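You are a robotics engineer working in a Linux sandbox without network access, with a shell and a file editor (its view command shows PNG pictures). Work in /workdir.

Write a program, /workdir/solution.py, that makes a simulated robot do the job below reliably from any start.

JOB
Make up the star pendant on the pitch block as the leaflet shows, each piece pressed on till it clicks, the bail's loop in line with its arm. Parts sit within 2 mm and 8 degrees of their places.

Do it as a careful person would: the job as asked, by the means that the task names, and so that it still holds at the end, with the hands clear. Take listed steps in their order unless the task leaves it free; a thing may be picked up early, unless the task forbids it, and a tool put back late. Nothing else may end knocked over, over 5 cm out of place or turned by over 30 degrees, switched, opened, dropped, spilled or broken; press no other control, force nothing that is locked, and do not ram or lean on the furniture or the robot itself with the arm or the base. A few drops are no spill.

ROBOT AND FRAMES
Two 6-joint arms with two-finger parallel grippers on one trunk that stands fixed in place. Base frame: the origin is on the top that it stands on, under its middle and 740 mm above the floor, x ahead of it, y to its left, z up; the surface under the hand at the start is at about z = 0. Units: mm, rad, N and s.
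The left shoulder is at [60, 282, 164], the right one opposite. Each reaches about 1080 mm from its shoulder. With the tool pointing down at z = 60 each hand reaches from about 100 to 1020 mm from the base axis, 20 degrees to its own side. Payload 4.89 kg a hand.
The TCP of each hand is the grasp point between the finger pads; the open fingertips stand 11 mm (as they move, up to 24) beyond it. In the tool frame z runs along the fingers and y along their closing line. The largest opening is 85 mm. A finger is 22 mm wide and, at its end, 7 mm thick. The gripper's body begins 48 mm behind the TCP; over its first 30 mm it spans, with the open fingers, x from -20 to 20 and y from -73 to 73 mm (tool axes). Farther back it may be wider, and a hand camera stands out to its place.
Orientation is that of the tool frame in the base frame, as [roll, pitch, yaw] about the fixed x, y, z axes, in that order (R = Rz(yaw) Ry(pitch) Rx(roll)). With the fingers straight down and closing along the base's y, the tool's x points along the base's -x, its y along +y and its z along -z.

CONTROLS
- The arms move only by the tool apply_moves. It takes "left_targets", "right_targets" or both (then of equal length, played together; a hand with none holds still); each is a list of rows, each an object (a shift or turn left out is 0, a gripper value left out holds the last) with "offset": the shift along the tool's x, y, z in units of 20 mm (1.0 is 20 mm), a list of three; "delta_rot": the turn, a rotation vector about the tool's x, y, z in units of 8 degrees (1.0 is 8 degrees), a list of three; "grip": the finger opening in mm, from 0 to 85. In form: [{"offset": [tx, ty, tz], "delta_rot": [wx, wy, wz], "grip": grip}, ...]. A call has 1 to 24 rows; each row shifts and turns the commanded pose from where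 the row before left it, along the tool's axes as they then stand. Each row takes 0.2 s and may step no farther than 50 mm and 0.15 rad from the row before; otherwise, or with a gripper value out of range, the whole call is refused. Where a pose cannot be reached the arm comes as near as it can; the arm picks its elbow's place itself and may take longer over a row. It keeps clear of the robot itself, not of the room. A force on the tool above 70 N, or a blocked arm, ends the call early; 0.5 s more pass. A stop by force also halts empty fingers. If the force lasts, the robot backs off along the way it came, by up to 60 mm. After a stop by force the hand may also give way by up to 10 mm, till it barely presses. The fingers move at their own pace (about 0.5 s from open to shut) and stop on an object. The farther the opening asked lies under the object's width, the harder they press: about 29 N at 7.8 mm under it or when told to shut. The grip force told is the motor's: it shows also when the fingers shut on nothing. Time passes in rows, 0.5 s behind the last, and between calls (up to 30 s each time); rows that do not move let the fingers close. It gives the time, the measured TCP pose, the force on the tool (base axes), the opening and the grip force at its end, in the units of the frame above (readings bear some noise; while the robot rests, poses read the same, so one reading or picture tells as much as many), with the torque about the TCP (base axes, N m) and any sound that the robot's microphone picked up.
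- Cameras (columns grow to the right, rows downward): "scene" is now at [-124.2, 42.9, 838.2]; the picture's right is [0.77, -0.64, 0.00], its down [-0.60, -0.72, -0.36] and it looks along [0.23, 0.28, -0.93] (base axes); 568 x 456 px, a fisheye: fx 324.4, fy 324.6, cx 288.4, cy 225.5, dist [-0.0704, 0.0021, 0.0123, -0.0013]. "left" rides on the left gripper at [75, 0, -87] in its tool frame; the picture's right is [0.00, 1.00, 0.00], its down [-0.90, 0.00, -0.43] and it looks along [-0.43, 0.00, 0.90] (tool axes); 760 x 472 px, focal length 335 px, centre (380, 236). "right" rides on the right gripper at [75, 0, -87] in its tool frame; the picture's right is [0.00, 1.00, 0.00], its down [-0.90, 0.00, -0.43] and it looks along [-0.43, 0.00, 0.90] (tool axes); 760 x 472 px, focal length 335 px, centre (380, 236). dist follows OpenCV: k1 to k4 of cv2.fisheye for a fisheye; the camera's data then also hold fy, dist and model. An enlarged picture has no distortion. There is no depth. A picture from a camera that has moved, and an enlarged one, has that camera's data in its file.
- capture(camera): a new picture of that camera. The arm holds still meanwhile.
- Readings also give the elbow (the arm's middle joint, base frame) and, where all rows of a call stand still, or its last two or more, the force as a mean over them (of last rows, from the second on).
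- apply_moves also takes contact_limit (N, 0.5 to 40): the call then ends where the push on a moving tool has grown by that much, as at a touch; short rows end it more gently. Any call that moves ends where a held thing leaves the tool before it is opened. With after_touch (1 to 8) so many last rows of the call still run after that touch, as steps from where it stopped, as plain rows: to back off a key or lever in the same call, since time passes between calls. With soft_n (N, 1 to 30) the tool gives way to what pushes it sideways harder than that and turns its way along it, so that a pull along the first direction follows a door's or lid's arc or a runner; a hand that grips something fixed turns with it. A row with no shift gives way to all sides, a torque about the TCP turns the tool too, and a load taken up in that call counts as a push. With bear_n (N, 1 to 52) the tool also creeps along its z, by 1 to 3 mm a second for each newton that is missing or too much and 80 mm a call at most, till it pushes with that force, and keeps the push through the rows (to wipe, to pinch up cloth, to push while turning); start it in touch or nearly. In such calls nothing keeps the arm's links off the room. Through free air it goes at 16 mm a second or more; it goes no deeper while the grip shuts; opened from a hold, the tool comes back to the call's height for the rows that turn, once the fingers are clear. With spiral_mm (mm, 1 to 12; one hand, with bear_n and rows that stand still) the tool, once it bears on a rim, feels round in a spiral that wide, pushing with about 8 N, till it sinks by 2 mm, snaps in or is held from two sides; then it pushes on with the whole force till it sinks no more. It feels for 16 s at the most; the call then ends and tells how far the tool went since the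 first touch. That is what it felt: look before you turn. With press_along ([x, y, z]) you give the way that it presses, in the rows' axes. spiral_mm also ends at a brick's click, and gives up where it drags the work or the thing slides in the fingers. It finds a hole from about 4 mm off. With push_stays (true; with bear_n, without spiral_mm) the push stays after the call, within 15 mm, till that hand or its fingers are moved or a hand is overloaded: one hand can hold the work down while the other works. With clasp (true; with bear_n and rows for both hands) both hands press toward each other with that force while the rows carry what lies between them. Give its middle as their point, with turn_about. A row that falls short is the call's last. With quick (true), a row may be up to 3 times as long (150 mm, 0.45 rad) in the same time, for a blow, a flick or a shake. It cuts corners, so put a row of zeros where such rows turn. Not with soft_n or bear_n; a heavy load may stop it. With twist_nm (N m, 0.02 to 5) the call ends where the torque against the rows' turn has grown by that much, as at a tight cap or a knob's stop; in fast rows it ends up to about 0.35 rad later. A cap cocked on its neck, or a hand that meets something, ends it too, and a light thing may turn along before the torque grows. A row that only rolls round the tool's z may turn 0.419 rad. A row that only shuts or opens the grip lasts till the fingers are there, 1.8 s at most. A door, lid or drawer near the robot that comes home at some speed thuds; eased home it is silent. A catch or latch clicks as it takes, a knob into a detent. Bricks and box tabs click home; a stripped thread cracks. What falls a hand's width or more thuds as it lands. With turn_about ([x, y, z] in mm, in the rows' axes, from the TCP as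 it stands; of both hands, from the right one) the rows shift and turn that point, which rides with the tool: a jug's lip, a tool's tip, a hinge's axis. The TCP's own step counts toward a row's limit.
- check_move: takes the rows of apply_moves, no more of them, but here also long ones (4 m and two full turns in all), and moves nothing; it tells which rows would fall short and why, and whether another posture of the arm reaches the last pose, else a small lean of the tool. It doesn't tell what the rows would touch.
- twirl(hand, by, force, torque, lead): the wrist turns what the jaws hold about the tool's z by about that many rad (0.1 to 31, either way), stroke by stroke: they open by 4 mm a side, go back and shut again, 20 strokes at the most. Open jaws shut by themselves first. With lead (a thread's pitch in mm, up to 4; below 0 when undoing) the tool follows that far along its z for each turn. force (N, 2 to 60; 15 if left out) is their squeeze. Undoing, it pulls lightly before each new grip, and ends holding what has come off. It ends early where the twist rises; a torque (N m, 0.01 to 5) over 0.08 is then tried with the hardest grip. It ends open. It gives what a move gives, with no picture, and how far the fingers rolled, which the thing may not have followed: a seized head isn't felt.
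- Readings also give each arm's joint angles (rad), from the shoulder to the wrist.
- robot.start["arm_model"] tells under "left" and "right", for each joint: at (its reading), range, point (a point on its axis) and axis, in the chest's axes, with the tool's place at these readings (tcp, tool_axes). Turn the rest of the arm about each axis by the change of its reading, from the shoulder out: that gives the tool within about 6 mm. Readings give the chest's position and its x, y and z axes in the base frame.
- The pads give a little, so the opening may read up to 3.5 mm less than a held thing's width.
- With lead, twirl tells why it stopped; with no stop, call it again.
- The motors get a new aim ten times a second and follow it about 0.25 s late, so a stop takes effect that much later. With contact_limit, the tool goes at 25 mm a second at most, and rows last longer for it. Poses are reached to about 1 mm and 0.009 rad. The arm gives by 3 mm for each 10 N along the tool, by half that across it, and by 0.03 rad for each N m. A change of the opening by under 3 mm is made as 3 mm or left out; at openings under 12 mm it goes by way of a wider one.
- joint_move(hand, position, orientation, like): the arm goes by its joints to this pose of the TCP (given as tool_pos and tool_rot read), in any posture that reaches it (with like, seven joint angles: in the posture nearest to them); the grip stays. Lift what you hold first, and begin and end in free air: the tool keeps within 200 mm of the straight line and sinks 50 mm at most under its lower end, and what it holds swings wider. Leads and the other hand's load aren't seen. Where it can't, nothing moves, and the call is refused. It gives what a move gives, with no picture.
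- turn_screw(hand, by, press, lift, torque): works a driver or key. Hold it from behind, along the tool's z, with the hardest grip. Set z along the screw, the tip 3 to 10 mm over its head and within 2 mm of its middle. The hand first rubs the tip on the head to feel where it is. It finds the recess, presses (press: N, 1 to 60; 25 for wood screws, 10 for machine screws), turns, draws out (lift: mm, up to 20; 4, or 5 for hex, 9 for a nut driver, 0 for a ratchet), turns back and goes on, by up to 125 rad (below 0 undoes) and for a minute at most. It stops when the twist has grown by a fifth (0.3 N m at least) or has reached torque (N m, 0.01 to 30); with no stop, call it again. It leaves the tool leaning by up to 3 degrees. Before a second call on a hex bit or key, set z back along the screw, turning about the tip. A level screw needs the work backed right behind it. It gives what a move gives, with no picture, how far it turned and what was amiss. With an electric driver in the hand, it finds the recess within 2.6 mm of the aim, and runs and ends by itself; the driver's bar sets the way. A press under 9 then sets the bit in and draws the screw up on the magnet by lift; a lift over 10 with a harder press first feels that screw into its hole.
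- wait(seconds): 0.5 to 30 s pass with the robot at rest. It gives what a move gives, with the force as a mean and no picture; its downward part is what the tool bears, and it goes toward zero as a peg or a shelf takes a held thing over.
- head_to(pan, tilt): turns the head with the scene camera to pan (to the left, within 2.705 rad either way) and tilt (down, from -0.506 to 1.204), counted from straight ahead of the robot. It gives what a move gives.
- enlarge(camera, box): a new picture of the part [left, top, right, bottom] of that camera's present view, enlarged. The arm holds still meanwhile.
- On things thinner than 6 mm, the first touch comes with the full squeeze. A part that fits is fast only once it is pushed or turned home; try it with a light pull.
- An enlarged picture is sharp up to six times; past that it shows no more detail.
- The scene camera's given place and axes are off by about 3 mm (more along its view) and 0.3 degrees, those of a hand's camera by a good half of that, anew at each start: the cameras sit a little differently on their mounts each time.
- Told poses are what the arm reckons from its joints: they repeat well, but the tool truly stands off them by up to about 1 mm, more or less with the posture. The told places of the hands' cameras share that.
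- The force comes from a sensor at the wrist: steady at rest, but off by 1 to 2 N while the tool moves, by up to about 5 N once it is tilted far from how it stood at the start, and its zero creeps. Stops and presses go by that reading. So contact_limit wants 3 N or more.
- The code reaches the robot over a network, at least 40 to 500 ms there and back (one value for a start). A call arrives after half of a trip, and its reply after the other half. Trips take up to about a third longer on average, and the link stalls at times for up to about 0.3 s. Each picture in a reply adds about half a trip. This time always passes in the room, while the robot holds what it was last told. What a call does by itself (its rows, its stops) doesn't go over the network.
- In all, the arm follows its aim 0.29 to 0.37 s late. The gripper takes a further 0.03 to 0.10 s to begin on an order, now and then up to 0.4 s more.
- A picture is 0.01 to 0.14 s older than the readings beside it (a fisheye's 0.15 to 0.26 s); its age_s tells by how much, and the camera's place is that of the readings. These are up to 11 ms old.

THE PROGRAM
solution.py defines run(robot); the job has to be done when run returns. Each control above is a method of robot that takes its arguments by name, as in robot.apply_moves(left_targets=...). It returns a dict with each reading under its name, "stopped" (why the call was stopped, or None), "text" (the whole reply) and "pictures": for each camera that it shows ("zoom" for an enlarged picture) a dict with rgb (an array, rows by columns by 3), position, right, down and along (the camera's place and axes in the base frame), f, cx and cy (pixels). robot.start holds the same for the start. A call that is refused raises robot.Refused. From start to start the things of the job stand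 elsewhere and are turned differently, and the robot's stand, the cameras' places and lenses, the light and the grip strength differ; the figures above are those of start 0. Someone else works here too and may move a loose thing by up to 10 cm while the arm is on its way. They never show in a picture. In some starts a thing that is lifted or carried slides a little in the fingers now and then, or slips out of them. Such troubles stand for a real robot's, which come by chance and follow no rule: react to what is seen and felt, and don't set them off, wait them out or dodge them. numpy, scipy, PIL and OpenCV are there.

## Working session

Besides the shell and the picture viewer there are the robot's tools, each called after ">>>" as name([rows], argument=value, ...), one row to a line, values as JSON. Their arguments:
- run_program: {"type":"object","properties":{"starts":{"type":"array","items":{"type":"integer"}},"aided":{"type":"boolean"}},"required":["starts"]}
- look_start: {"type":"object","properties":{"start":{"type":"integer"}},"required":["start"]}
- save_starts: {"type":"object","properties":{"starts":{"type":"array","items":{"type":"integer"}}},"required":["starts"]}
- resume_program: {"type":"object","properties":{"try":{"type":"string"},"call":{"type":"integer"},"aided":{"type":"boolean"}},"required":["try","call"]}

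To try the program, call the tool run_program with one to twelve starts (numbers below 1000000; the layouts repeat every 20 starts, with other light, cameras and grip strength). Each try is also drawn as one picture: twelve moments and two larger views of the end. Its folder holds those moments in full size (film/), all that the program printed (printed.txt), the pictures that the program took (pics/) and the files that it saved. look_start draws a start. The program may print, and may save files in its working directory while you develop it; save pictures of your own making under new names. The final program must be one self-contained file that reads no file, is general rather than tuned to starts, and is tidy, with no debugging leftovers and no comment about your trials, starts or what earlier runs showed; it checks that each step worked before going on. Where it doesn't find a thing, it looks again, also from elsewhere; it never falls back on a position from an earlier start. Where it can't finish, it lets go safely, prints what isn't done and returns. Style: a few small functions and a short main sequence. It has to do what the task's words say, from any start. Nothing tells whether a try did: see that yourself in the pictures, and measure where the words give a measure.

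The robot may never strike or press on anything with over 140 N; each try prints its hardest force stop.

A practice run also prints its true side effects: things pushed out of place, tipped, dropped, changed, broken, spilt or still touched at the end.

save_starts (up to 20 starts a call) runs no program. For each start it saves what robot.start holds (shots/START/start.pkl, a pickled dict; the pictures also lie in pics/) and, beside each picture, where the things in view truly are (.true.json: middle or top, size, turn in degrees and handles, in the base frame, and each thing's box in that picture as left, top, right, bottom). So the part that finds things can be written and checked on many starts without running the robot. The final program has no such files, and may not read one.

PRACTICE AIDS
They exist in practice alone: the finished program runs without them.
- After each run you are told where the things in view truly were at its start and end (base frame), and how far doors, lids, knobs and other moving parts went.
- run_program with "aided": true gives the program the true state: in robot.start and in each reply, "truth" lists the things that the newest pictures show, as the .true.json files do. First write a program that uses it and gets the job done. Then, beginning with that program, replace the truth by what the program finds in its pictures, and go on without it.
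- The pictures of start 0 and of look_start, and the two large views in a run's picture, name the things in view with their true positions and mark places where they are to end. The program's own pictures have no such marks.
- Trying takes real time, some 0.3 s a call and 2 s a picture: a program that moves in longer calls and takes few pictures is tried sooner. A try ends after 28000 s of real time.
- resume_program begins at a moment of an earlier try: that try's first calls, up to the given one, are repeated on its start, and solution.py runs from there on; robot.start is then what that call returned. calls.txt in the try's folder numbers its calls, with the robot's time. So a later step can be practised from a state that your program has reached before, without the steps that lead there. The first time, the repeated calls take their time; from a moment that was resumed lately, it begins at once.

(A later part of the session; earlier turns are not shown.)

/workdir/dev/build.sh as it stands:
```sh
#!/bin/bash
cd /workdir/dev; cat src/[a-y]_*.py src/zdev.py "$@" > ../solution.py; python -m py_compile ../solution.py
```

>>> run_program(starts=[421,424,427,429,432,435,436,438,443,445,446,450], aided=true)

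```text
start 421: the program ran to its end; ended at 137 s after 92 calls; force stops 0; side effects: none; picture: runs/043_start421/film.png
truly, at the start (base frame, mm): pitch block middle [303.0, 115.0, 12.0], turned -83.0 degrees; big silver star middle [300.0, 307.0, 17.0], turned -90.0 degrees; leaflet middle [543.0, 162.0, 133.0], turned -78.0 degrees; plate tray middle [301.0, 307.0, 7.0], turned -90.0 degrees; stone tray middle [303.0, -75.0, 7.0], turned -90.0 degrees
truly, at the end (base frame, mm): pitch block middle [303.0, 115.0, 12.0], turned -83.0 degrees; big silver star middle [304.0, 115.0, 26.0], turned -83.0 degrees; amethyst middle [362.0, -21.0, 15.0], turned -33.0 degrees; garnet setting middle [314.0, -54.0, 12.0], turned 81.0 degrees; garnet setting middle [216.0, 2.0, 6.0], turned -84.0 degrees; turquoise setting middle [242.0, -134.0, 12.0], turned 116.0 degrees; turquoise setting middle [274.0, -93.0, 12.0], turned 86.0 degrees; moonstone setting middle [212.0, -28.0, 5.0], turned -164.0 degrees; drilled silver ball middle [283.0, -80.0, 11.0], turned 111.0 degrees; drilled silver ball middle [357.0, -179.0, 4.0], turned -176.0 degrees; drilled silver ball middle [363.0, -85.0, 10.0], turned 158.0 degrees; drilled silver ball middle [274.0, -137.0, 10.0], turned -69.0 degrees; bail middle [277.0, -42.0, 9.0], turned 128.0 degrees; stone tray middle [303.0, -75.0, 7.0], turned -90.0 degrees; leaflet middle [543.0, 162.0, 133.0], turned -78.0 degrees
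py(robot))
         ~~~~^^^^^^^^^^^^
  File "solution.py", line 1249, in run
    seat_star(bench)
    ~~~~~~~~~^^^^^^^
  File "solution.py", line 1398, in seat_star
    scatter(bench, np.random.default_rng(seed))
    ~~~~~~~^^^^^^^^^^^^^^^^^^^^^^^^^^^^^^^^^^^^
  File "solution.py", line 1369, in scatter
    grasp = choose(bench, piece, carrying_grasps(bench, piece)[::3], 1)
  File "solution.py", line 1313, in g
    r = f(*a, **k)
TypeError: choose() takes 3 positional arguments but 4 were given

calls 92 sim 137s real 136s

start 424: the program ran to its end; ended at 142 s after 92 calls; force stops 0; side effects: none; picture: runs/043_start424/film.png
truly, at the start (base frame, mm): pitch block middle [323.0, 144.0, 12.0], turned -91.0 degrees; big silver star middle [293.0, 354.0, 17.0], turned -106.0 degrees; drilled silver ball middle [386.0, -164.0, 4.0], turned -117.0 degrees; leaflet middle [548.0, 199.0, 133.0], turned -96.0 degrees; plate tray middle [294.0, 354.0, 7.0], turned -106.0 degrees; stone tray middle [303.0, -75.0, 7.0], turned -90.0 degrees
truly, at the end (base frame, mm): pitch block middle [321.0, 142.0, 12.0], turned -90.0 degrees; big silver star middle [322.0, 142.0, 26.0], turned -90.0 degrees; amethyst middle [335.0, -43.0, 15.0], turned 106.0 degrees; garnet setting middle [211.0, -17.0, 6.0], turned 10.0 degrees; garnet setting middle [279.0, 1.0, 12.0], turned -133.0 degrees; turquoise setting middle [319.0, -205.0, 6.0], turned 25.0 degrees; turquoise setting middle [258.0, -153.0, 12.0], turned 154.0 degrees; moonstone setting middle [248.0, -17.0, 11.0], turned -11.0 degrees; drilled silver ball middle [271.0, -66.0, 10.0], turned -77.0 degrees; drilled silver ball middle [239.0, -73.0, 10.0], turned -174.0 degrees; drilled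 silver ball middle [386.0, -164.0, 4.0], turned -117.0 degrees; drilled silver ball middle [299.0, -91.0, 10.0], turned -122.0 degrees; bail middle [278.0, 30.0, 3.0], turned 174.0 degrees; stone tray middle [303.0, -75.0, 7.0], turned -90.0 degrees; leaflet middle [548.0, 199.0, 133.0], turned -96.0 degrees
py(robot))
         ~~~~^^^^^^^^^^^^
  File "solution.py", line 1249, in run
    seat_star(bench)
    ~~~~~~~~~^^^^^^^
  File "solution.py", line 1398, in seat_star
    scatter(bench, np.random.default_rng(seed))
    ~~~~~~~^^^^^^^^^^^^^^^^^^^^^^^^^^^^^^^^^^^^
  File "solution.py", line 1369, in scatter
    grasp = choose(bench, piece, carrying_grasps(bench, piece)[::3], 1)
  File "solution.py", line 1313, in g
    r = f(*a, **k)
TypeError: choose() takes 3 positional arguments but 4 were given

calls 92 sim 142s real 147s

start 427: the program ran to its end; ended at 159 s after 104 calls; force stops 0; side effects: none; picture: runs/043_start427/film.png
truly, at the start (base frame, mm): pitch block middle [269.0, 104.0, 12.0], turned -92.0 degrees; big silver star middle [262.0, 273.0, 17.0], turned -84.0 degrees; leaflet middle [491.0, 36.0, 133.0], turned -97.0 degrees
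truly, at the end (base frame, mm): pitch block middle [269.0, 104.0, 12.0], turned -92.0 degrees; big silver star middle [270.0, 104.0, 26.0], turned -92.0 degrees; amethyst middle [295.0, -167.0, 15.0], turned -159.0 degrees; garnet setting middle [253.0, -54.0, 12.0], turned -151.0 degrees; moonstone setting middle [225.0, -65.0, 11.0], turned 8.0 degrees; drilled silver ball middle [335.0, -123.0, 4.0], turned 49.0 degrees; drilled silver ball middle [376.0, -20.0, 5.0], turned 11.0 degrees; drilled silver ball middle [289.0, -21.0, 4.0], turned -155.0 degrees; drilled silver ball middle [317.0, -23.0, 4.0], turned -33.0 degrees; bail middle [263.0, -95.0, 9.0], turned -177.0 degrees; stone tray middle [253.0, -125.0, 7.0], turned -90.0 degrees; leaflet middle [491.0, 36.0, 133.0], turned -97.0 degrees; plate tray middle [263.0, 273.0, 7.0], turned -84.0 degrees
py(robot))
         ~~~~^^^^^^^^^^^^
  File "solution.py", line 1249, in run
    seat_star(bench)
    ~~~~~~~~~^^^^^^^
  File "solution.py", line 1398, in seat_star
    scatter(bench, np.random.default_rng(seed))
    ~~~~~~~^^^^^^^^^^^^^^^^^^^^^^^^^^^^^^^^^^^^
  File "solution.py", line 1369, in scatter
    grasp = choose(bench, piece, carrying_grasps(bench, piece)[::3], 1)
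  File "solution.py", line 1313, in g
    r = f(*a, **k)
TypeError: choose() takes 3 positional arguments but 4 were given

calls 104 sim 159s real 153s

start 429: the program ran to its end; ended at 189 s after 104 calls; force stops 0; side effects: none; picture: runs/043_start429/film.png
truly, at the start (base frame, mm): pitch block middle [303.0, 151.0, 12.0], turned -93.0 degrees; big silver star middle [298.0, 344.0, 17.0], turned -113.0 degrees; drilled silver ball middle [387.0, -17.0, 4.0], turned -117.0 degrees; leaflet middle [534.0, 56.0, 133.0], turned -94.0 degrees; stone tray middle [303.0, -75.0, 7.0], turned -90.0 degrees; plate tray middle [298.0, 344.0, 7.0], turned -113.0 degrees
truly, at the end (base frame, mm): pitch block middle [303.0, 151.0, 12.0], turned -93.0 degrees; big silver star middle [304.0, 151.0, 26.0], turned -93.0 degrees; amethyst middle [267.0, -132.0, 15.0], turned 11.0 degrees; garnet setting middle [214.0, -56.0, 6.0], turned -135.0 degrees; turquoise setting middle [330.0, -124.0, 12.0], turned -134.0 degrees; turquoise setting middle [342.0, -176.0, 6.0], turned 89.0 degrees; moonstone setting middle [241.0, -30.0, 11.0], turned -179.0 degrees; drilled silver ball middle [375.0, -180.0, 4.0], turned -76.0 degrees; bail middle [226.0, 28.0, 3.0], turned 102.0 degrees; stone tray middle [303.0, -75.0, 7.0], turned -90.0 degrees; leaflet middle [534.0, 56.0, 133.0], turned -94.0 degrees; plate tray middle [298.0, 344.0, 7.0], turned -113.0 degrees
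py(robot))
         ~~~~^^^^^^^^^^^^
  File "solution.py", line 1249, in run
    seat_star(bench)
    ~~~~~~~~~^^^^^^^
  File "solution.py", line 1398, in seat_star
    scatter(bench, np.random.default_rng(seed))
    ~~~~~~~^^^^^^^^^^^^^^^^^^^^^^^^^^^^^^^^^^^^
  File "solution.py", line 1369, in scatter
    grasp = choose(bench, piece, carrying_grasps(bench, piece)[::3], 1)
  File "solution.py", line 1313, in g
    r = f(*a, **k)
TypeError: choose() takes 3 positional arguments but 4 were given

calls 104 sim 188s real 178s

start 432: the program ran to its end; ended at 167 s after 104 calls; force stops 0; side effects: none; picture: runs/043_start432/film.png
truly, at the start (base frame, mm): pitch block middle [318.0, 154.0, 12.0], turned -92.0 degrees; big silver star middle [297.0, 355.0, 17.0], turned -111.0 degrees; amethyst middle [211.0, -204.0, 9.0], turned -79.0 degrees; leaflet middle [546.0, 2.0, 133.0], turned -80.0 degrees; stone tray middle [311.0, -70.0, 7.0], turned -89.0 degrees; plate tray middle [298.0, 354.0, 7.0], turned -111.0 degrees
truly, at the end (base frame, mm): pitch block middle [318.0, 154.0, 12.0], turned -92.0 degrees; big silver star middle [319.0, 154.0, 26.0], turned -92.0 degrees; amethyst middle [211.0, -204.0, 9.0], turned -79.0 degrees; turquoise setting middle [282.0, -103.0, 12.0], turned 85.0 degrees; moonstone setting middle [312.0, -55.0, 11.0], turned -164.0 degrees; drilled silver ball middle [248.0, -94.0, 10.0], turned 100.0 degrees; drilled silver ball middle [392.0, -188.0, 4.0], turned -24.0 degrees; drilled silver ball middle [319.0, -148.0, 10.0], turned 127.0 degrees; stone tray middle [311.0, -70.0, 7.0], turned -89.0 degrees; leaflet middle [546.0, 2.0, 133.0], turned -80.0 degrees
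py(robot))
         ~~~~^^^^^^^^^^^^
  File "solution.py", line 1249, in run
    seat_star(bench)
    ~~~~~~~~~^^^^^^^
  File "solution.py", line 1398, in seat_star
    scatter(bench, np.random.default_rng(seed))
    ~~~~~~~^^^^^^^^^^^^^^^^^^^^^^^^^^^^^^^^^^^^
  File "solution.py", line 1369, in scatter
    grasp = choose(bench, piece, carrying_grasps(bench, piece)[::3], 1)
  File "solution.py", line 1313, in g
    r = f(*a, **k)
TypeError: choose() takes 3 positional arguments but 4 were given

calls 104 sim 166s real 171s

start 435: the program ran to its end; ended at 160 s after 104 calls; force stops 0; side effects: none; picture: runs/043_start435/film.png
truly, at the start (base frame, mm): pitch block middle [312.0, 140.0, 12.0], turned -86.0 degrees; big silver star middle [293.0, 342.0, 17.0], turned -101.0 degrees; leaflet middle [545.0, 159.0, 133.0], turned -100.0 degrees; stone tray middle [303.0, -75.0, 7.0], turned -90.0 degrees; plate tray middle [294.0, 342.0, 7.0], turned -101.0 degrees
truly, at the end (base frame, mm): pitch block middle [312.0, 140.0, 12.0], turned -86.0 degrees; big silver star middle [313.0, 140.0, 26.0], turned -85.0 degrees; amethyst middle [263.0, -115.0, 15.0], turned -90.0 degrees; garnet setting middle [306.0, 7.0, 12.0], turned -73.0 degrees; turquoise setting middle [271.0, -151.0, 12.0], turned 66.0 degrees; turquoise setting middle [220.0, -129.0, 6.0], turned 100.0 degrees; moonstone setting middle [250.0, 8.0, 11.0], turned -180.0 degrees; drilled silver ball middle [307.0, -73.0, 10.0], turned -33.0 degrees; drilled silver ball middle [352.0, -74.0, 10.0], turned 13.0 degrees; drilled silver ball middle [343.0, -14.0, 11.0], turned 5.0 degrees; bail middle [261.0, -22.0, 9.0], turned 87.0 degrees; stone tray middle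 [303.0, -75.0, 7.0], turned -90.0 degrees; leaflet middle [545.0, 159.0, 133.0], turned -100.0 degrees; plate tray middle [294.0, 342.0, 7.0], turned -101.0 degrees
py(robot))
         ~~~~^^^^^^^^^^^^
  File "solution.py", line 1249, in run
    seat_star(bench)
    ~~~~~~~~~^^^^^^^
  File "solution.py", line 1398, in seat_star
    scatter(bench, np.random.default_rng(seed))
    ~~~~~~~^^^^^^^^^^^^^^^^^^^^^^^^^^^^^^^^^^^^
  File "solution.py", line 1369, in scatter
    grasp = choose(bench, piece, carrying_grasps(bench, piece)[::3], 1)
  File "solution.py", line 1313, in g
    r = f(*a, **k)
TypeError: choose() takes 3 positional arguments but 4 were given

calls 104 sim 160s real 161s

start 436: the program ran to its end; ended at 154 s after 104 calls; force stops 0; side effects: none; picture: runs/043_start436/film.png
truly, at the start (base frame, mm): pitch block middle [318.0, 146.0, 12.0], turned -97.0 degrees; big silver star middle [297.0, 337.0, 17.0], turned -89.0 degrees; leaflet middle [527.0, 108.0, 133.0], turned -88.0 degrees; plate tray middle [298.0, 337.0, 7.0], turned -89.0 degrees; stone tray middle [303.0, -75.0, 7.0], turned -90.0 degrees
truly, at the end (base frame, mm): pitch block middle [318.0, 146.0, 12.0], turned -97.0 degrees; big silver star middle [318.0, 146.0, 26.0], turned -97.0 degrees; amethyst middle [180.0, -124.0, 9.0], turned -164.0 degrees; garnet setting middle [255.0, -63.0, 12.0], turned 172.0 degrees; turquoise setting middle [243.0, -156.0, 12.0], turned -130.0 degrees; moonstone setting middle [255.0, 26.0, 5.0], turned 2.0 degrees; drilled silver ball middle [282.0, -143.0, 10.0], turned 113.0 degrees; drilled silver ball middle [332.0, -129.0, 10.0], turned -160.0 degrees; drilled silver ball middle [259.0, -98.0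, 10.0], turned -124.0 degrees; bail middle [221.0, 0.0, 3.0], turned 11.0 degrees; stone tray middle [303.0, -75.0, 7.0], turned -90.0 degrees; leaflet middle [527.0, 108.0, 133.0], turned -88.0 degrees; plate tray middle [298.0, 337.0, 7.0], turned -89.0 degrees
py(robot))
         ~~~~^^^^^^^^^^^^
  File "solution.py", line 1249, in run
    seat_star(bench)
    ~~~~~~~~~^^^^^^^
  File "solution.py", line 1398, in seat_star
    scatter(bench, np.random.default_rng(seed))
    ~~~~~~~^^^^^^^^^^^^^^^^^^^^^^^^^^^^^^^^^^^^
  File "solution.py", line 1369, in scatter
    grasp = choose(bench, piece, carrying_grasps(bench, piece)[::3], 1)
  File "solution.py", line 1313, in g
    r = f(*a, **k)
TypeError: choose() takes 3 positional arguments but 4 were given

calls 104 sim 154s real 148s

start 438: the program ran to its end; ended at 148 s after 92 calls; force stops 0; side effects: none; picture: runs/043_start438/film.png
truly, at the start (base frame, mm): pitch block middle [305.0, 152.0, 12.0], turned -89.0 degrees; big silver star middle [299.0, 311.0, 17.0], turned -88.0 degrees; amethyst middle [263.0, -115.0, 15.0], turned -90.0 degrees; turquoise setting middle [399.0, -78.0, 6.0], turned 5.0 degrees; leaflet middle [543.0, 65.0, 133.0], turned -98.0 degrees; plate tray middle [300.0, 311.0, 7.0], turned -88.0 degrees; stone tray middle [303.0, -75.0, 7.0], turned -90.0 degrees
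truly, at the end (base frame, mm): pitch block middle [305.0, 152.0, 12.0], turned -89.0 degrees; big silver star middle [307.0, 152.0, 26.0], turned -89.0 degrees; amethyst middle [263.0, -115.0, 15.0], turned -90.0 degrees; garnet setting middle [248.0, -64.0, 12.0], turned 165.0 degrees; garnet setting middle [303.0, -54.0, 12.0], turned -90.0 degrees; turquoise setting middle [293.0, -156.0, 12.0], turned -59.0 degrees; turquoise setting middle [399.0, -78.0, 6.0], turned 5.0 degrees; moonstone setting middle [276.0, -9.0, 11.0], turned -148.0 degrees; drilled silver ball middle [323.0, -105.0, 10.0], turned -97.0 degrees; drilled silver ball middle [355.0, -137.0, 10.0], turned -69.0 degrees; drilled silver ball middle [220.0, -75.0, 4.0], turned 91.0 degrees; drilled silver ball middle [249.0, -153.0, 10.0], turned 49.0 degrees; bail middle [315.0, 27.0, 3.0], turned 1.0 degrees; stone tray middle [303.0, -75.0, 7.0], turned -90.0 degrees; leaflet middle [543.0, 65.0, 133.0], turned -98.0 degrees
py(robot))
         ~~~~^^^^^^^^^^^^
  File "solution.py", line 1249, in run
    seat_star(bench)
    ~~~~~~~~~^^^^^^^
  File "solution.py", line 1398, in seat_star
    scatter(bench, np.random.default_rng(seed))
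    ~~~~~~~^^^^^^^^^^^^^^^^^^^^^^^^^^^^^^^^^^^^
  File "solution.py", line 1369, in scatter
    grasp = choose(bench, piece, carrying_grasps(bench, piece)[::3], 1)
  File "solution.py", line 1313, in g
    r = f(*a, **k)
TypeError: choose() takes 3 positional arguments but 4 were given

calls 92 sim 148s real 138s

start 443: the program ran to its end; ended at 134 s after 92 calls; force stops 0; side effects: none; picture: runs/043_start443/film.png
truly, at the start (base frame, mm): pitch block middle [298.0, 38.0, 12.0], turned -95.0 degrees; big silver star middle [307.0, 196.0, 17.0], turned -90.0 degrees; turquoise setting middle [395.0, -222.0, 6.0], turned -22.0 degrees; turquoise setting middle [380.0, -276.0, 6.0], turned -135.0 degrees; leaflet middle [538.0, 89.0, 133.0], turned -81.0 degrees; plate tray middle [308.0, 196.0, 7.0], turned -90.0 degrees; stone tray middle [303.0, -175.0, 7.0], turned -90.0 degrees
truly, at the end (base frame, mm): pitch block middle [298.0, 38.0, 12.0], turned -95.0 degrees; big silver star middle [300.0, 37.0, 26.0], turned -96.0 degrees; amethyst middle [269.0, -253.0, 15.0], turned 21.0 degrees; garnet setting middle [314.0, -60.0, 6.0], turned 141.0 degrees; garnet setting middle [303.0, -154.0, 12.0], turned -90.0 degrees; turquoise setting middle [395.0, -222.0, 6.0], turned -22.0 degrees; turquoise setting middle [380.0, -276.0, 6.0], turned -135.0 degrees; moonstone setting middle [221.0, -95.0, 5.0], turned 26.0 degrees; drilled silver ball middle [387.0, -74.0, 4.0], turned -75.0 degrees; drilled silver ball middle [250.0, -206.0, 10.0], turned -121.0 degrees; drilled silver ball middle [345.0, -196.0, 10.0], turned -90.0 degrees; drilled silver ball middle [383.0, -103.0, 4.0], turned -84.0 degrees; bail middle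 [261.0, -154.0, 16.0], turned -90.0 degrees; stone tray middle [303.0, -175.0, 7.0], turned -90.0 degrees; leaflet middle [538.0, 89.0, 133.0], turned -81.0 degrees
py(robot))
         ~~~~^^^^^^^^^^^^
  File "solution.py", line 1249, in run
    seat_star(bench)
    ~~~~~~~~~^^^^^^^
  File "solution.py", line 1398, in seat_star
    scatter(bench, np.random.default_rng(seed))
    ~~~~~~~^^^^^^^^^^^^^^^^^^^^^^^^^^^^^^^^^^^^
  File "solution.py", line 1369, in scatter
    grasp = choose(bench, piece, carrying_grasps(bench, piece)[::3], 1)
  File "solution.py", line 1313, in g
    r = f(*a, **k)
TypeError: choose() takes 3 positional arguments but 4 were given

calls 92 sim 134s real 127s

start 445: the program ran to its end; ended at 186 s after 126 calls; force stops 0; side effects: none; picture: runs/043_start445/film.png
truly, at the start (base frame, mm): pitch block middle [199.0, 135.0, 12.0], turned -93.0 degrees; big silver star middle [208.0, 320.0, 17.0], turned -89.0 degrees; leaflet middle [433.0, 84.0, 133.0], turned -83.0 degrees; plate tray middle [209.0, 320.0, 7.0], turned -89.0 degrees
truly, at the end (base frame, mm): pitch block middle [199.0, 135.0, 12.0], turned -93.0 degrees; big silver star middle [200.0, 135.0, 26.0], turned -93.0 degrees; garnet setting middle [203.0, -12.0, 12.0], turned -90.0 degrees; garnet setting middle [109.0, -61.0, 6.0], turned -85.0 degrees; turquoise setting middle [248.0, -125.0, 12.0], turned 79.0 degrees; turquoise setting middle [285.0, -102.0, 6.0], turned 41.0 degrees; moonstone setting middle [194.0, 27.0, 5.0], turned -120.0 degrees; drilled silver ball middle [245.0, -12.0, 10.0], turned -90.0 degrees; drilled silver ball middle [218.0, 4.0, 10.0], turned 8.0 degrees; drilled silver ball middle [256.0, 29.0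, 4.0], turned 176.0 degrees; drilled silver ball middle [237.0, -180.0, 4.0], turned -77.0 degrees; bail middle [175.0, -55.0, 9.0], turned -142.0 degrees; stone tray middle [203.0, -75.0, 7.0], turned -90.0 degrees; leaflet middle [433.0, 84.0, 133.0], turned -83.0 degrees; plate tray middle [209.0, 320.0, 7.0], turned -89.0 degrees
py(robot))
         ~~~~^^^^^^^^^^^^
  File "solution.py", line 1249, in run
    seat_star(bench)
    ~~~~~~~~~^^^^^^^
  File "solution.py", line 1398, in seat_star
    scatter(bench, np.random.default_rng(seed))
    ~~~~~~~^^^^^^^^^^^^^^^^^^^^^^^^^^^^^^^^^^^^
  File "solution.py", line 1369, in scatter
    grasp = choose(bench, piece, carrying_grasps(bench, piece)[::3], 1)
  File "solution.py", line 1313, in g
    r = f(*a, **k)
TypeError: choose() takes 3 positional arguments but 4 were given

calls 126 sim 186s real 185s

start 446: the program ran to its end; ended at 150 s after 104 calls; force stops 0; side effects: none; picture: runs/043_start446/film.png
truly, at the start (base frame, mm): pitch block middle [303.0, 110.0, 12.0], turned -94.0 degrees; big silver star middle [337.0, 357.0, 17.0], turned -81.0 degrees; amethyst middle [249.0, -133.0, 15.0], turned 150.0 degrees; turquoise setting middle [392.0, -6.0, 6.0], turned -123.0 degrees; leaflet middle [549.0, 153.0, 133.0], turned -89.0 degrees; plate tray middle [338.0, 357.0, 7.0], turned -81.0 degrees; stone tray middle [303.0, -75.0, 7.0], turned -90.0 degrees
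truly, at the end (base frame, mm): pitch block middle [303.0, 110.0, 12.0], turned -94.0 degrees; big silver star middle [304.0, 110.0, 26.0], turned -94.0 degrees; amethyst middle [249.0, -133.0, 15.0], turned 150.0 degrees; garnet setting middle [309.0, 7.0, 12.0], turned -117.0 degrees; garnet setting middle [303.0, -54.0, 12.0], turned -90.0 degrees; turquoise setting middle [392.0, -6.0, 6.0], turned -123.0 degrees; moonstone setting middle [215.0, -13.0, 5.0], turned -162.0 degrees; drilled silver ball middle [316.0, -29.0, 10.0], turned -165.0 degrees; drilled silver ball middle [386.0, -176.0, 4.0], turned -58.0 degrees; bail middle [261.0, -38.0, 9.0], turned 69.0 degrees; stone tray middle [303.0, -75.0, 7.0], turned -90.0 degrees; leaflet middle [549.0, 153.0, 133.0], turned -89.0 degrees; plate tray middle [338.0, 357.0, 7.0], turned -81.0 degrees
py(robot))
         ~~~~^^^^^^^^^^^^
  File "solution.py", line 1249, in run
    seat_star(bench)
    ~~~~~~~~~^^^^^^^
  File "solution.py", line 1398, in seat_star
    scatter(bench, np.random.default_rng(seed))
    ~~~~~~~^^^^^^^^^^^^^^^^^^^^^^^^^^^^^^^^^^^^
  File "solution.py", line 1369, in scatter
    grasp = choose(bench, piece, carrying_grasps(bench, piece)[::3], 1)
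  File "solution.py", line 1313, in g
    r = f(*a, **k)
TypeError: choose() takes 3 positional arguments but 4 were given

calls 104 sim 150s real 149s

start 450: the program ran to its end; ended at 145 s after 104 calls; force stops 0; side effects: none; picture: runs/043_start450/film.png
truly, at the start (base frame, mm): pitch block middle [307.0, 138.0, 12.0], turned -81.0 degrees; big silver star middle [293.0, 342.0, 17.0], turned -106.0 degrees; amethyst middle [259.0, -92.0, 15.0], turned -60.0 degrees; leaflet middle [544.0, 82.0, 133.0], turned -98.0 degrees
truly, at the end (base frame, mm): pitch block middle [307.0, 138.0, 12.0], turned -81.0 degrees; big silver star middle [307.0, 138.0, 26.0], turned -81.0 degrees; garnet setting middle [249.0, 27.0, 6.0], turned -52.0 degrees; garnet setting middle [303.0, -54.0, 12.0], turned -90.0 degrees; turquoise setting middle [338.0, -108.0, 12.0], turned 100.0 degrees; moonstone setting middle [277.0, 6.0, 11.0], turned -1.0 degrees; drilled silver ball middle [365.0, -72.0, 10.0], turned -104.0 degrees; drilled silver ball middle [383.0, -142.0, 4.0], turned -137.0 degrees; drilled silver ball middle [338.0, 29.0, 4.0], turned -58.0 degrees; drilled silver ball middle [219.0, -113.0, 4.0], turned -104.0 degrees; bail middle [209.0, -6.0, 3.0], turned 78.0 degrees; stone tray middle [303.0, -75.0, 7.0], turned -90.0 degrees; leaflet middle [544.0, 82.0, 133.0], turned -98.0 degrees; plate tray middle [294.0, 342.0, 7.0], turned -106.0 degrees
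py(robot))
         ~~~~^^^^^^^^^^^^
  File "solution.py", line 1249, in run
    seat_star(bench)
    ~~~~~~~~~^^^^^^^
  File "solution.py", line 1398, in seat_star
    scatter(bench, np.random.default_rng(seed))
    ~~~~~~~^^^^^^^^^^^^^^^^^^^^^^^^^^^^^^^^^^^^
  File "solution.py", line 1369, in scatter
    grasp = choose(bench, piece, carrying_grasps(bench, piece)[::3], 1)
  File "solution.py", line 1313, in g
    r = f(*a, **k)
TypeError: choose() takes 3 positional arguments but 4 were given

calls 104 sim 145s real 142s
```

```bash
cd /workdir/dev; sed -i 's/carrying_grasps(bench, piece)\[::3\], 1)/carrying_grasps(bench, piece)[::3])/' e30.py; grep -n "choose(" e30.py src/*.py | cut -c1-160; ./build.sh e30.py
```

```text
e30.py:15:            grasp = choose(bench, piece, carrying_grasps(bench, piece)[::3])
src/g_grasps.py:68:def choose(bench, piece, options):
src/h_steps.py:223:    if grasp := choose(bench, piece, carrying_grasps(bench, piece)):
src/h_steps.py:235:    elif not (grasp := choose(bench, piece, (righting_grasps if piece.tip else setting_grasps)(bench, piece))):
```

>>> run_program(starts=[461,464,467,469,472,475,476,478,463,465,466,470], aided=true)

```text
start 461: the program ran to its end; ended at 1316 s after 982 calls; force stops 0; side effects: none; picture: runs/044_start461/film.png
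truly, at the start (base frame, mm): pitch block middle [303.0, 115.0, 12.0], turned -83.0 degrees; big silver star middle [300.0, 307.0, 17.0], turned -90.0 degrees; leaflet middle [543.0, 162.0, 133.0], turned -78.0 degrees
truly, at the end (base frame, mm): pitch block middle [303.0, 114.0, 12.0], turned -83.0 degrees; big silver star middle [305.0, 114.0, 26.0], turned -84.0 degrees; amethyst middle [306.0, 115.0, 32.0], turned -63.0 degrees; garnet setting middle [330.0, 117.0, 30.0], turned -26.0 degrees; garnet setting middle [281.0, 112.0, 30.0], turned -77.0 degrees; turquoise setting middle [308.0, 90.0, 30.0], turned 128.0 degrees; turquoise setting middle [303.0, 139.0, 30.0], turned -18.0 degrees; moonstone setting middle [265.0, 110.0, 30.0], turned 151.0 degrees; drilled silver ball middle [346.0, 119.0, 28.0], turned 96.0 degrees; drilled silver ball middle [301.0, 155.0, 28.0], turned -91.0 degrees; drilled silver ball middle [250.0, 108.0, 28.0], turned 50.0 degrees; drilled silver ball middle [310.0, 74.0, 28.0], turned -162.0 degrees; bail middle [361.0, 121.0, 34.0], turned -84.0 degrees; stone tray middle [301.0, -75.0, 7.0], turned -90.0 degrees; leaflet middle [543.0, 162.0, 133.0], turned -78.0 degrees
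Trying again: the fingers did not get the garnet
The pendant is made up.
calls 982 sim 1316s real 1244s

start 464: the program ran to its end; ended at 2357 s after 1618 calls; force stops 0; side effects: none; picture: runs/044_start464/film.png
truly, at the start (base frame, mm): pitch block middle [323.0, 144.0, 12.0], turned -91.0 degrees; big silver star middle [293.0, 354.0, 17.0], turned -106.0 degrees; drilled silver ball middle [386.0, -164.0, 4.0], turned -117.0 degrees; leaflet middle [548.0, 199.0, 133.0], turned -96.0 degrees; stone tray middle [303.0, -75.0, 7.0], turned -90.0 degrees
truly, at the end (base frame, mm): pitch block middle [323.0, 144.0, 12.0], turned -91.0 degrees; big silver star middle [324.0, 144.0, 26.0], turned -90.0 degrees; amethyst middle [325.0, 144.0, 32.0], turned -91.0 degrees; garnet setting middle [300.0, 144.0, 30.0], turned 70.0 degrees; garnet setting middle [350.0, 144.0, 30.0], turned -162.0 degrees; turquoise setting middle [325.0, 119.0, 30.0], turned -110.0 degrees; turquoise setting middle [325.0, 169.0, 30.0], turned -19.0 degrees; moonstone setting middle [284.0, 144.0, 30.0], turned 16.0 degrees; drilled silver ball middle [325.0, 185.0, 28.0], turned 22.0 degrees; drilled silver ball middle [325.0, 103.0, 28.0], turned 113.0 degrees; drilled silver ball middle [269.0, 144.0, 28.0], turned 21.0 degrees; drilled silver ball middle [366.0, 144.0, 28.0], turned -86.0 degrees; bail middle [381.0, 144.0, 34.0], turned 90.0 degrees; stone tray middle [306.0, -74.0, 7.0], turned -89.0 degrees; leaflet middle [548.0, 199.0, 133.0], turned -96.0 degrees
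Trying again: the fingers did not get the turquoise
Trying again: the fingers did not get the turquoise
Trying again: the fingers did not get the turquoise
Trying again: the fingers did not get the turquoise
Trying again: the fingers did not get the turquoise
Trying again: the fingers did not get the turquoise
Trying again: the fingers did not get the turquoise
Trying again: the fingers did not get the turquoise
Trying again: the fingers did not get the turquoise
The pendant is made up.
calls 1618 sim 2356s real 2256s

start 467: the program ran to its end; ended at 2154 s after 1343 calls; force stops 0; side effects: none; picture: runs/044_start467/film.png
truly, at the start (base frame, mm): pitch block middle [269.0, 104.0, 12.0], turned -93.0 degrees; big silver star middle [262.0, 272.0, 17.0], turned -84.0 degrees; drilled silver ball middle [376.0, -20.0, 5.0], turned 11.0 degrees; leaflet middle [491.0, 36.0, 133.0], turned -97.0 degrees; plate tray middle [263.0, 273.0, 7.0], turned -84.0 degrees; stone tray middle [253.0, -125.0, 7.0], turned -90.0 degrees
truly, at the end (base frame, mm): pitch block middle [269.0, 104.0, 12.0], turned -93.0 degrees; big silver star middle [270.0, 104.0, 26.0], turned -92.0 degrees; amethyst middle [271.0, 104.0, 32.0], turned 69.0 degrees; garnet setting middle [246.0, 105.0, 30.0], turned -134.0 degrees; garnet setting middle [296.0, 103.0, 30.0], turned -71.0 degrees; turquoise setting middle [272.0, 129.0, 30.0], turned -25.0 degrees; turquoise setting middle [270.0, 79.0, 30.0], turned 123.0 degrees; moonstone setting middle [230.0, 106.0, 30.0], turned 138.0 degrees; drilled silver ball middle [312.0, 103.0, 28.0], turned -119.0 degrees; drilled silver ball middle [215.0, 106.0, 28.0], turned -25.0 degrees; drilled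 silver ball middle [273.0, 145.0, 28.0], turned -160.0 degrees; drilled silver ball middle [270.0, 63.0, 28.0], turned 111.0 degrees; bail middle [327.0, 102.0, 34.0], turned -92.0 degrees; stone tray middle [253.0, -125.0, 7.0], turned -90.0 degrees; leaflet middle [491.0, 36.0, 133.0], turned -97.0 degrees
Trying again: stopped in row 10 (right hand): the held thing left the tool; the commanded pose is now the measured one
The pendant is made up.
calls 1343 sim 2154s real 2096s

start 469: the program ran to its end; ended at 2307 s after 1369 calls; force stops 0; side effects: none; picture: runs/044_start469/film.png
truly, at the start (base frame, mm): pitch block middle [303.0, 151.0, 12.0], turned -93.0 degrees; big silver star middle [297.0, 344.0, 17.0], turned -113.0 degrees; drilled silver ball middle [387.0, -17.0, 4.0], turned -117.0 degrees; leaflet middle [534.0, 56.0, 133.0], turned -94.0 degrees; stone tray middle [303.0, -75.0, 7.0], turned -90.0 degrees
truly, at the end (base frame, mm): pitch block middle [304.0, 151.0, 12.0], turned -93.0 degrees; big silver star middle [305.0, 151.0, 26.0], turned -93.0 degrees; amethyst middle [306.0, 151.0, 32.0], turned -65.0 degrees; garnet setting middle [281.0, 152.0, 30.0], turned 18.0 degrees; garnet setting middle [331.0, 150.0, 30.0], turned -155.0 degrees; turquoise setting middle [305.0, 126.0, 30.0], turned 108.0 degrees; turquoise setting middle [307.0, 176.0, 30.0], turned -51.0 degrees; moonstone setting middle [265.0, 153.0, 30.0], turned 126.0 degrees; drilled silver ball middle [307.0, 192.0, 28.0], turned 21.0 degrees; drilled silver ball middle [250.0, 154.0, 28.0], turned 64.0 degrees; drilled silver ball middle [304.0, 110.0, 28.0], turned -26.0 degrees; drilled silver ball middle [347.0,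 149.0, 28.0], turned -115.0 degrees; bail middle [361.0, 149.0, 34.0], turned 87.0 degrees; stone tray middle [307.0, -74.0, 7.0], turned -91.0 degrees
Trying again: the ball did not go into its place
Trying again: the fingers did not get the bail
Trying again: the fingers did not get the bail
The pendant is made up.
calls 1369 sim 2306s real 2089s

start 472: the program ran to its end; ended at 1690 s after 1190 calls; force stops 0; side effects: none; picture: runs/044_start472/film.png
truly, at the start (base frame, mm): pitch block middle [318.0, 154.0, 12.0], turned -92.0 degrees; big silver star middle [297.0, 355.0, 17.0], turned -111.0 degrees; leaflet middle [546.0, 2.0, 133.0], turned -80.0 degrees; stone tray middle [311.0, -70.0, 7.0], turned -89.0 degrees
truly, at the end (base frame, mm): pitch block middle [318.0, 153.0, 12.0], turned -92.0 degrees; big silver star middle [319.0, 153.0, 26.0], turned -93.0 degrees; amethyst middle [320.0, 153.0, 32.0], turned -54.0 degrees; garnet setting middle [345.0, 152.0, 30.0], turned -26.0 degrees; garnet setting middle [295.0, 154.0, 30.0], turned -73.0 degrees; turquoise setting middle [321.0, 178.0, 30.0], turned -158.0 degrees; turquoise setting middle [318.0, 128.0, 30.0], turned -118.0 degrees; moonstone setting middle [279.0, 155.0, 30.0], turned 106.0 degrees; drilled silver ball middle [318.0, 112.0, 28.0], turned -116.0 degrees; drilled silver ball middle [321.0, 194.0, 28.0], turned -70.0 degrees; drilled silver ball middle [361.0, 152.0, 28.0], turned -24.0 degrees; drilled silver ball middle [264.0, 156.0, 28.0], turned 91.0 degrees; bail middle [375.0, 151.0, 34.0], turned -92.0 degrees; stone tray middle [311.0, -70.0, 7.0], turned -89.0 degrees; leaflet middle [546.0, 2.0, 133.0], turned -80.0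 degrees
Trying again: stopped in row 9 (right hand): the held thing left the tool; the commanded pose is now the measured one
The pendant is made up.
calls 1190 sim 1690s real 1583s

start 475: the program ran to its end; ended at 1517 s after 1089 calls; force stops 0; side effects: none; picture: runs/044_start475/film.png
truly, at the start (base frame, mm): pitch block middle [312.0, 140.0, 12.0], turned -86.0 degrees; big silver star middle [293.0, 342.0, 17.0], turned -101.0 degrees; amethyst middle [263.0, -115.0, 15.0], turned -90.0 degrees; drilled silver ball middle [352.0, -74.0, 10.0], turned 13.0 degrees; leaflet middle [545.0, 159.0, 133.0], turned -100.0 degrees; plate tray middle [294.0, 342.0, 7.0], turned -101.0 degrees; stone tray middle [303.0, -75.0, 7.0], turned -90.0 degrees
truly, at the end (base frame, mm): pitch block middle [312.0, 140.0, 12.0], turned -86.0 degrees; big silver star middle [313.0, 140.0, 26.0], turned -86.0 degrees; amethyst middle [314.0, 140.0, 32.0], turned 114.0 degrees; garnet setting middle [339.0, 142.0, 30.0], turned 24.0 degrees; garnet setting middle [289.0, 138.0, 30.0], turned -155.0 degrees; turquoise setting middle [312.0, 165.0, 30.0], turned -83.0 degrees; turquoise setting middle [316.0, 115.0, 30.0], turned -121.0 degrees; moonstone setting middle [273.0, 137.0, 30.0], turned 144.0 degrees; drilled silver ball middle [259.0, 136.0, 28.0], turned -67.0 degrees; drilled silver ball middle [311.0, 181.0, 28.0], turned 83.0 degrees; drilled silver ball middle [355.0, 143.0, 28.0], turned 160.0 degrees; drilled silver ball middle [318.0, 99.0, 28.0], turned -173.0 degrees; bail middle [370.0, 144.0, 34.0], turned -86.0 degrees; stone tray middle [317.0, -80.0, 7.0], turned -79.0 degrees; leaflet middle [545.0, 159.0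, 133.0], turned -100.0 degrees
Trying again: the ball stuck to a pin of the tray
The pendant is made up.
calls 1089 sim 1517s real 1470s

start 476: the program ran to its end; ended at 1483 s after 1107 calls; force stops 0; side effects: none; picture: runs/044_start476/film.png
truly, at the start (base frame, mm): pitch block middle [318.0, 146.0, 12.0], turned -97.0 degrees; big silver star middle [296.0, 337.0, 17.0], turned -89.0 degrees; leaflet middle [527.0, 109.0, 133.0], turned -88.0 degrees; plate tray middle [297.0, 337.0, 7.0], turned -89.0 degrees; stone tray middle [303.0, -75.0, 7.0], turned -90.0 degrees
truly, at the end (base frame, mm): pitch block middle [318.0, 146.0, 12.0], turned -97.0 degrees; big silver star middle [318.0, 146.0, 26.0], turned -97.0 degrees; amethyst middle [319.0, 146.0, 32.0], turned 89.0 degrees; garnet setting middle [344.0, 143.0, 30.0], turned -165.0 degrees; garnet setting middle [295.0, 149.0, 30.0], turned -60.0 degrees; turquoise setting middle [322.0, 171.0, 30.0], turned 61.0 degrees; turquoise setting middle [316.0, 121.0, 30.0], turned 137.0 degrees; moonstone setting middle [279.0, 151.0, 30.0], turned 65.0 degrees; drilled silver ball middle [264.0, 153.0, 28.0], turned -166.0 degrees; drilled silver ball middle [314.0, 105.0, 28.0], turned -71.0 degrees; drilled silver ball middle [360.0, 141.0, 28.0], turned 148.0 degrees; drilled silver ball middle [324.0, 187.0, 28.0], turned -74.0 degrees; bail middle [374.0, 139.0, 34.0], turned -97.0 degrees; stone tray middle [305.0, -75.0, 7.0], turned -90.0 degrees
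Trying again: the fingers did not get the bail
The pendant is made up.
calls 1107 sim 1483s real 1453s

start 478: the program ran to its end; ended at 1564 s after 974 calls; force stops 0; side effects: none; picture: runs/044_start478/film.png
truly, at the start (base frame, mm): pitch block middle [305.0, 152.0, 12.0], turned -89.0 degrees; big silver star middle [299.0, 311.0, 17.0], turned -88.0 degrees; turquoise setting middle [399.0, -78.0, 6.0], turned 5.0 degrees; drilled silver ball middle [355.0, -137.0, 10.0], turned -69.0 degrees; leaflet middle [543.0, 65.0, 133.0], turned -98.0 degrees; stone tray middle [303.0, -75.0, 7.0], turned -90.0 degrees; plate tray middle [300.0, 311.0, 7.0], turned -88.0 degrees
truly, at the end (base frame, mm): pitch block middle [305.0, 152.0, 12.0], turned -89.0 degrees; big silver star middle [306.0, 152.0, 26.0], turned -89.0 degrees; amethyst middle [307.0, 152.0, 32.0], turned 126.0 degrees; garnet setting middle [282.0, 152.0, 30.0], turned 4.0 degrees; garnet setting middle [332.0, 152.0, 30.0], turned -126.0 degrees; turquoise setting middle [307.0, 177.0, 30.0], turned 18.0 degrees; turquoise setting middle [308.0, 127.0, 30.0], turned -91.0 degrees; moonstone setting middle [266.0, 151.0, 30.0], turned -24.0 degrees; drilled silver ball middle [308.0, 111.0, 28.0], turned 68.0 degrees; drilled silver ball middle [251.0, 151.0, 28.0], turned -129.0 degrees; drilled silver ball middle [348.0, 152.0, 28.0], turned -20.0 degrees; drilled silver ball middle [307.0, 193.0, 28.0], turned 51.0 degrees; bail middle [363.0, 152.0, 34.0], turned 91.0 degrees; stone tray middle [305.0, -76.0, 7.0], turned -90.0 degrees
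Trying again: the fingers did not get the bail
The pendant is made up.
calls 974 sim 1564s real 1447s

start 463: the program ran to its end; ended at 785 s after 542 calls; force stops 0; side effects: none; picture: runs/044_start463/film.png
truly, at the start (base frame, mm): pitch block middle [298.0, 38.0, 12.0], turned -95.0 degrees; big silver star middle [307.0, 196.0, 17.0], turned -90.0 degrees; turquoise setting middle [395.0, -222.0, 6.0], turned -22.0 degrees; turquoise setting middle [380.0, -276.0, 6.0], turned -135.0 degrees; drilled silver ball middle [387.0, -74.0, 4.0], turned -75.0 degrees; drilled silver ball middle [345.0, -196.0, 10.0], turned -90.0 degrees; drilled silver ball middle [383.0, -103.0, 4.0], turned -84.0 degrees; leaflet middle [538.0, 89.0, 133.0], turned -81.0 degrees; plate tray middle [308.0, 196.0, 7.0], turned -90.0 degrees; stone tray middle [303.0, -175.0, 7.0], turned -90.0 degrees
truly, at the end (base frame, mm): pitch block middle [298.0, 38.0, 12.0], turned -95.0 degrees; big silver star middle [300.0, 37.0, 26.0], turned -95.0 degrees; amethyst middle [300.0, 37.0, 32.0], turned 113.0 degrees; garnet setting middle [325.0, 35.0, 30.0], turned -77.0 degrees; garnet setting middle [276.0, 40.0, 30.0], turned 64.0 degrees; turquoise setting middle [304.0, -74.0, 6.0], turned 19.0 degrees; turquoise setting middle [298.0, 12.0, 30.0], turned 107.0 degrees; drilled silver ball middle [335.0, -231.0, 10.0], turned 41.0 degrees; drilled silver ball middle [345.0, -196.0, 10.0], turned -90.0 degrees; drilled silver ball middle [276.0, -128.0, 10.0], turned 6.0 degrees; bail middle [261.0, -154.0, 16.0], turned -90.0 degrees; plate tray middle [308.0, 196.0, 7.0], turned -90.0 degrees; stone tray middle [303.0, -175.0, 7.0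], turned -90.0 degrees
Stopped: no loose turquoise was found
Not fitted: turquoise, moonstone, ball, ball, ball, ball, bail
calls 542 sim 785s real 699s

start 465: the program ran to its end; ended at 1521 s after 917 calls; force stops 0; side effects: none; picture: runs/044_start465/film.png
truly, at the start (base frame, mm): pitch block middle [199.0, 135.0, 12.0], turned -93.0 degrees; big silver star middle [208.0, 320.0, 17.0], turned -89.0 degrees; leaflet middle [433.0, 84.0, 133.0], turned -83.0 degrees; stone tray middle [203.0, -75.0, 7.0], turned -90.0 degrees
truly, at the end (base frame, mm): pitch block middle [199.0, 136.0, 12.0], turned -93.0 degrees; big silver star middle [200.0, 136.0, 26.0], turned -93.0 degrees; amethyst middle [201.0, 136.0, 32.0], turned -127.0 degrees; garnet setting middle [226.0, 134.0, 30.0], turned -149.0 degrees; garnet setting middle [176.0, 137.0, 30.0], turned 103.0 degrees; turquoise setting middle [200.0, 111.0, 30.0], turned -81.0 degrees; turquoise setting middle [202.0, 161.0, 30.0], turned -76.0 degrees; moonstone setting middle [160.0, 137.0, 30.0], turned 155.0 degrees; drilled silver ball middle [199.0, 95.0, 28.0], turned 107.0 degrees; drilled silver ball middle [242.0, 134.0, 28.0], turned 110.0 degrees; drilled silver ball middle [203.0, 177.0, 28.0], turned 170.0 degrees; drilled silver ball middle [145.0, 138.0, 28.0], turned -162.0 degrees; bail middle [257.0, 133.0, 34.0], turned -93.0 degrees; stone tray middle [203.0, -75.0, 7.0], turned -90.0 degrees; leaflet middle [433.0, 84.0, 133.0], turned -83.0 degrees
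Trying again: the turquoise did not go into its place
The pendant is made up.
calls 917 sim 1521s real 1542s

start 466: the program ran to its end; ended at 1884 s after 1062 calls; force stops 0; side effects: none; picture: runs/044_start466/film.png
truly, at the start (base frame, mm): pitch block middle [303.0, 110.0, 12.0], turned -94.0 degrees; big silver star middle [337.0, 357.0, 17.0], turned -81.0 degrees; amethyst middle [249.0, -133.0, 15.0], turned 150.0 degrees; turquoise setting middle [392.0, -6.0, 6.0], turned -123.0 degrees; drilled silver ball middle [386.0, -176.0, 4.0], turned -58.0 degrees; leaflet middle [549.0, 153.0, 133.0], turned -89.0 degrees; plate tray middle [338.0, 357.0, 7.0], turned -81.0 degrees
truly, at the end (base frame, mm): pitch block middle [301.0, 109.0, 12.0], turned -94.0 degrees; big silver star middle [302.0, 109.0, 26.0], turned -94.0 degrees; amethyst middle [303.0, 109.0, 32.0], turned 120.0 degrees; garnet setting middle [278.0, 111.0, 30.0], turned 108.0 degrees; garnet setting middle [328.0, 107.0, 30.0], turned -111.0 degrees; turquoise setting middle [302.0, 84.0, 30.0], turned 135.0 degrees; turquoise setting middle [305.0, 134.0, 30.0], turned 19.0 degrees; moonstone setting middle [263.0, 112.0, 30.0], turned -76.0 degrees; drilled silver ball middle [301.0, 68.0, 28.0], turned -45.0 degrees; drilled silver ball middle [306.0, 150.0, 28.0], turned -119.0 degrees; drilled silver ball middle [344.0, 106.0, 28.0], turned 108.0 degrees; drilled silver ball middle [248.0, 113.0, 28.0], turned -51.0 degrees; bail middle [359.0, 105.0, 34.0], turned -94.0 degrees; stone tray middle [303.0, -75.0, 7.0], turned -90.0 degrees; leaflet middle [549.0, 153.0, 133.0], turned -89.0 degrees
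Trying again: the fingers met something above the garnet
Trying again: the fingers met something above the garnet
Trying again: stopped in row 20 (right hand): the held thing left the tool; the commanded pose is now the measured one
The pendant is made up.
calls 1062 sim 1884s real 1706s

start 470: the program ran to its end; ended at 1606 s after 1003 calls; force stops 0; side effects: none; picture: runs/044_start470/film.png
truly, at the start (base frame, mm): pitch block middle [307.0, 138.0, 12.0], turned -81.0 degrees; big silver star middle [293.0, 342.0, 17.0], turned -106.0 degrees; leaflet middle [544.0, 82.0, 133.0], turned -98.0 degrees; stone tray middle [303.0, -75.0, 7.0], turned -90.0 degrees
truly, at the end (base frame, mm): pitch block middle [307.0, 137.0, 12.0], turned -81.0 degrees; big silver star middle [308.0, 137.0, 26.0], turned -81.0 degrees; amethyst middle [309.0, 138.0, 32.0], turned -71.0 degrees; garnet setting middle [284.0, 134.0, 30.0], turned 67.0 degrees; garnet setting middle [333.0, 141.0, 30.0], turned -105.0 degrees; turquoise setting middle [305.0, 162.0, 30.0], turned 63.0 degrees; turquoise setting middle [313.0, 113.0, 30.0], turned 116.0 degrees; moonstone setting middle [268.0, 131.0, 30.0], turned 113.0 degrees; drilled silver ball middle [349.0, 144.0, 28.0], turned -129.0 degrees; drilled silver ball middle [302.0, 178.0, 28.0], turned -13.0 degrees; drilled silver ball middle [253.0, 129.0, 28.0], turned 35.0 degrees; drilled silver ball middle [315.0, 97.0, 28.0], turned -141.0 degrees; bail middle [364.0, 146.0, 34.0], turned -81.0 degrees; stone tray middle [303.0, -75.0, 7.0], turned -90.0 degrees
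The pendant is made up.
calls 1003 sim 1606s real 1547s
```

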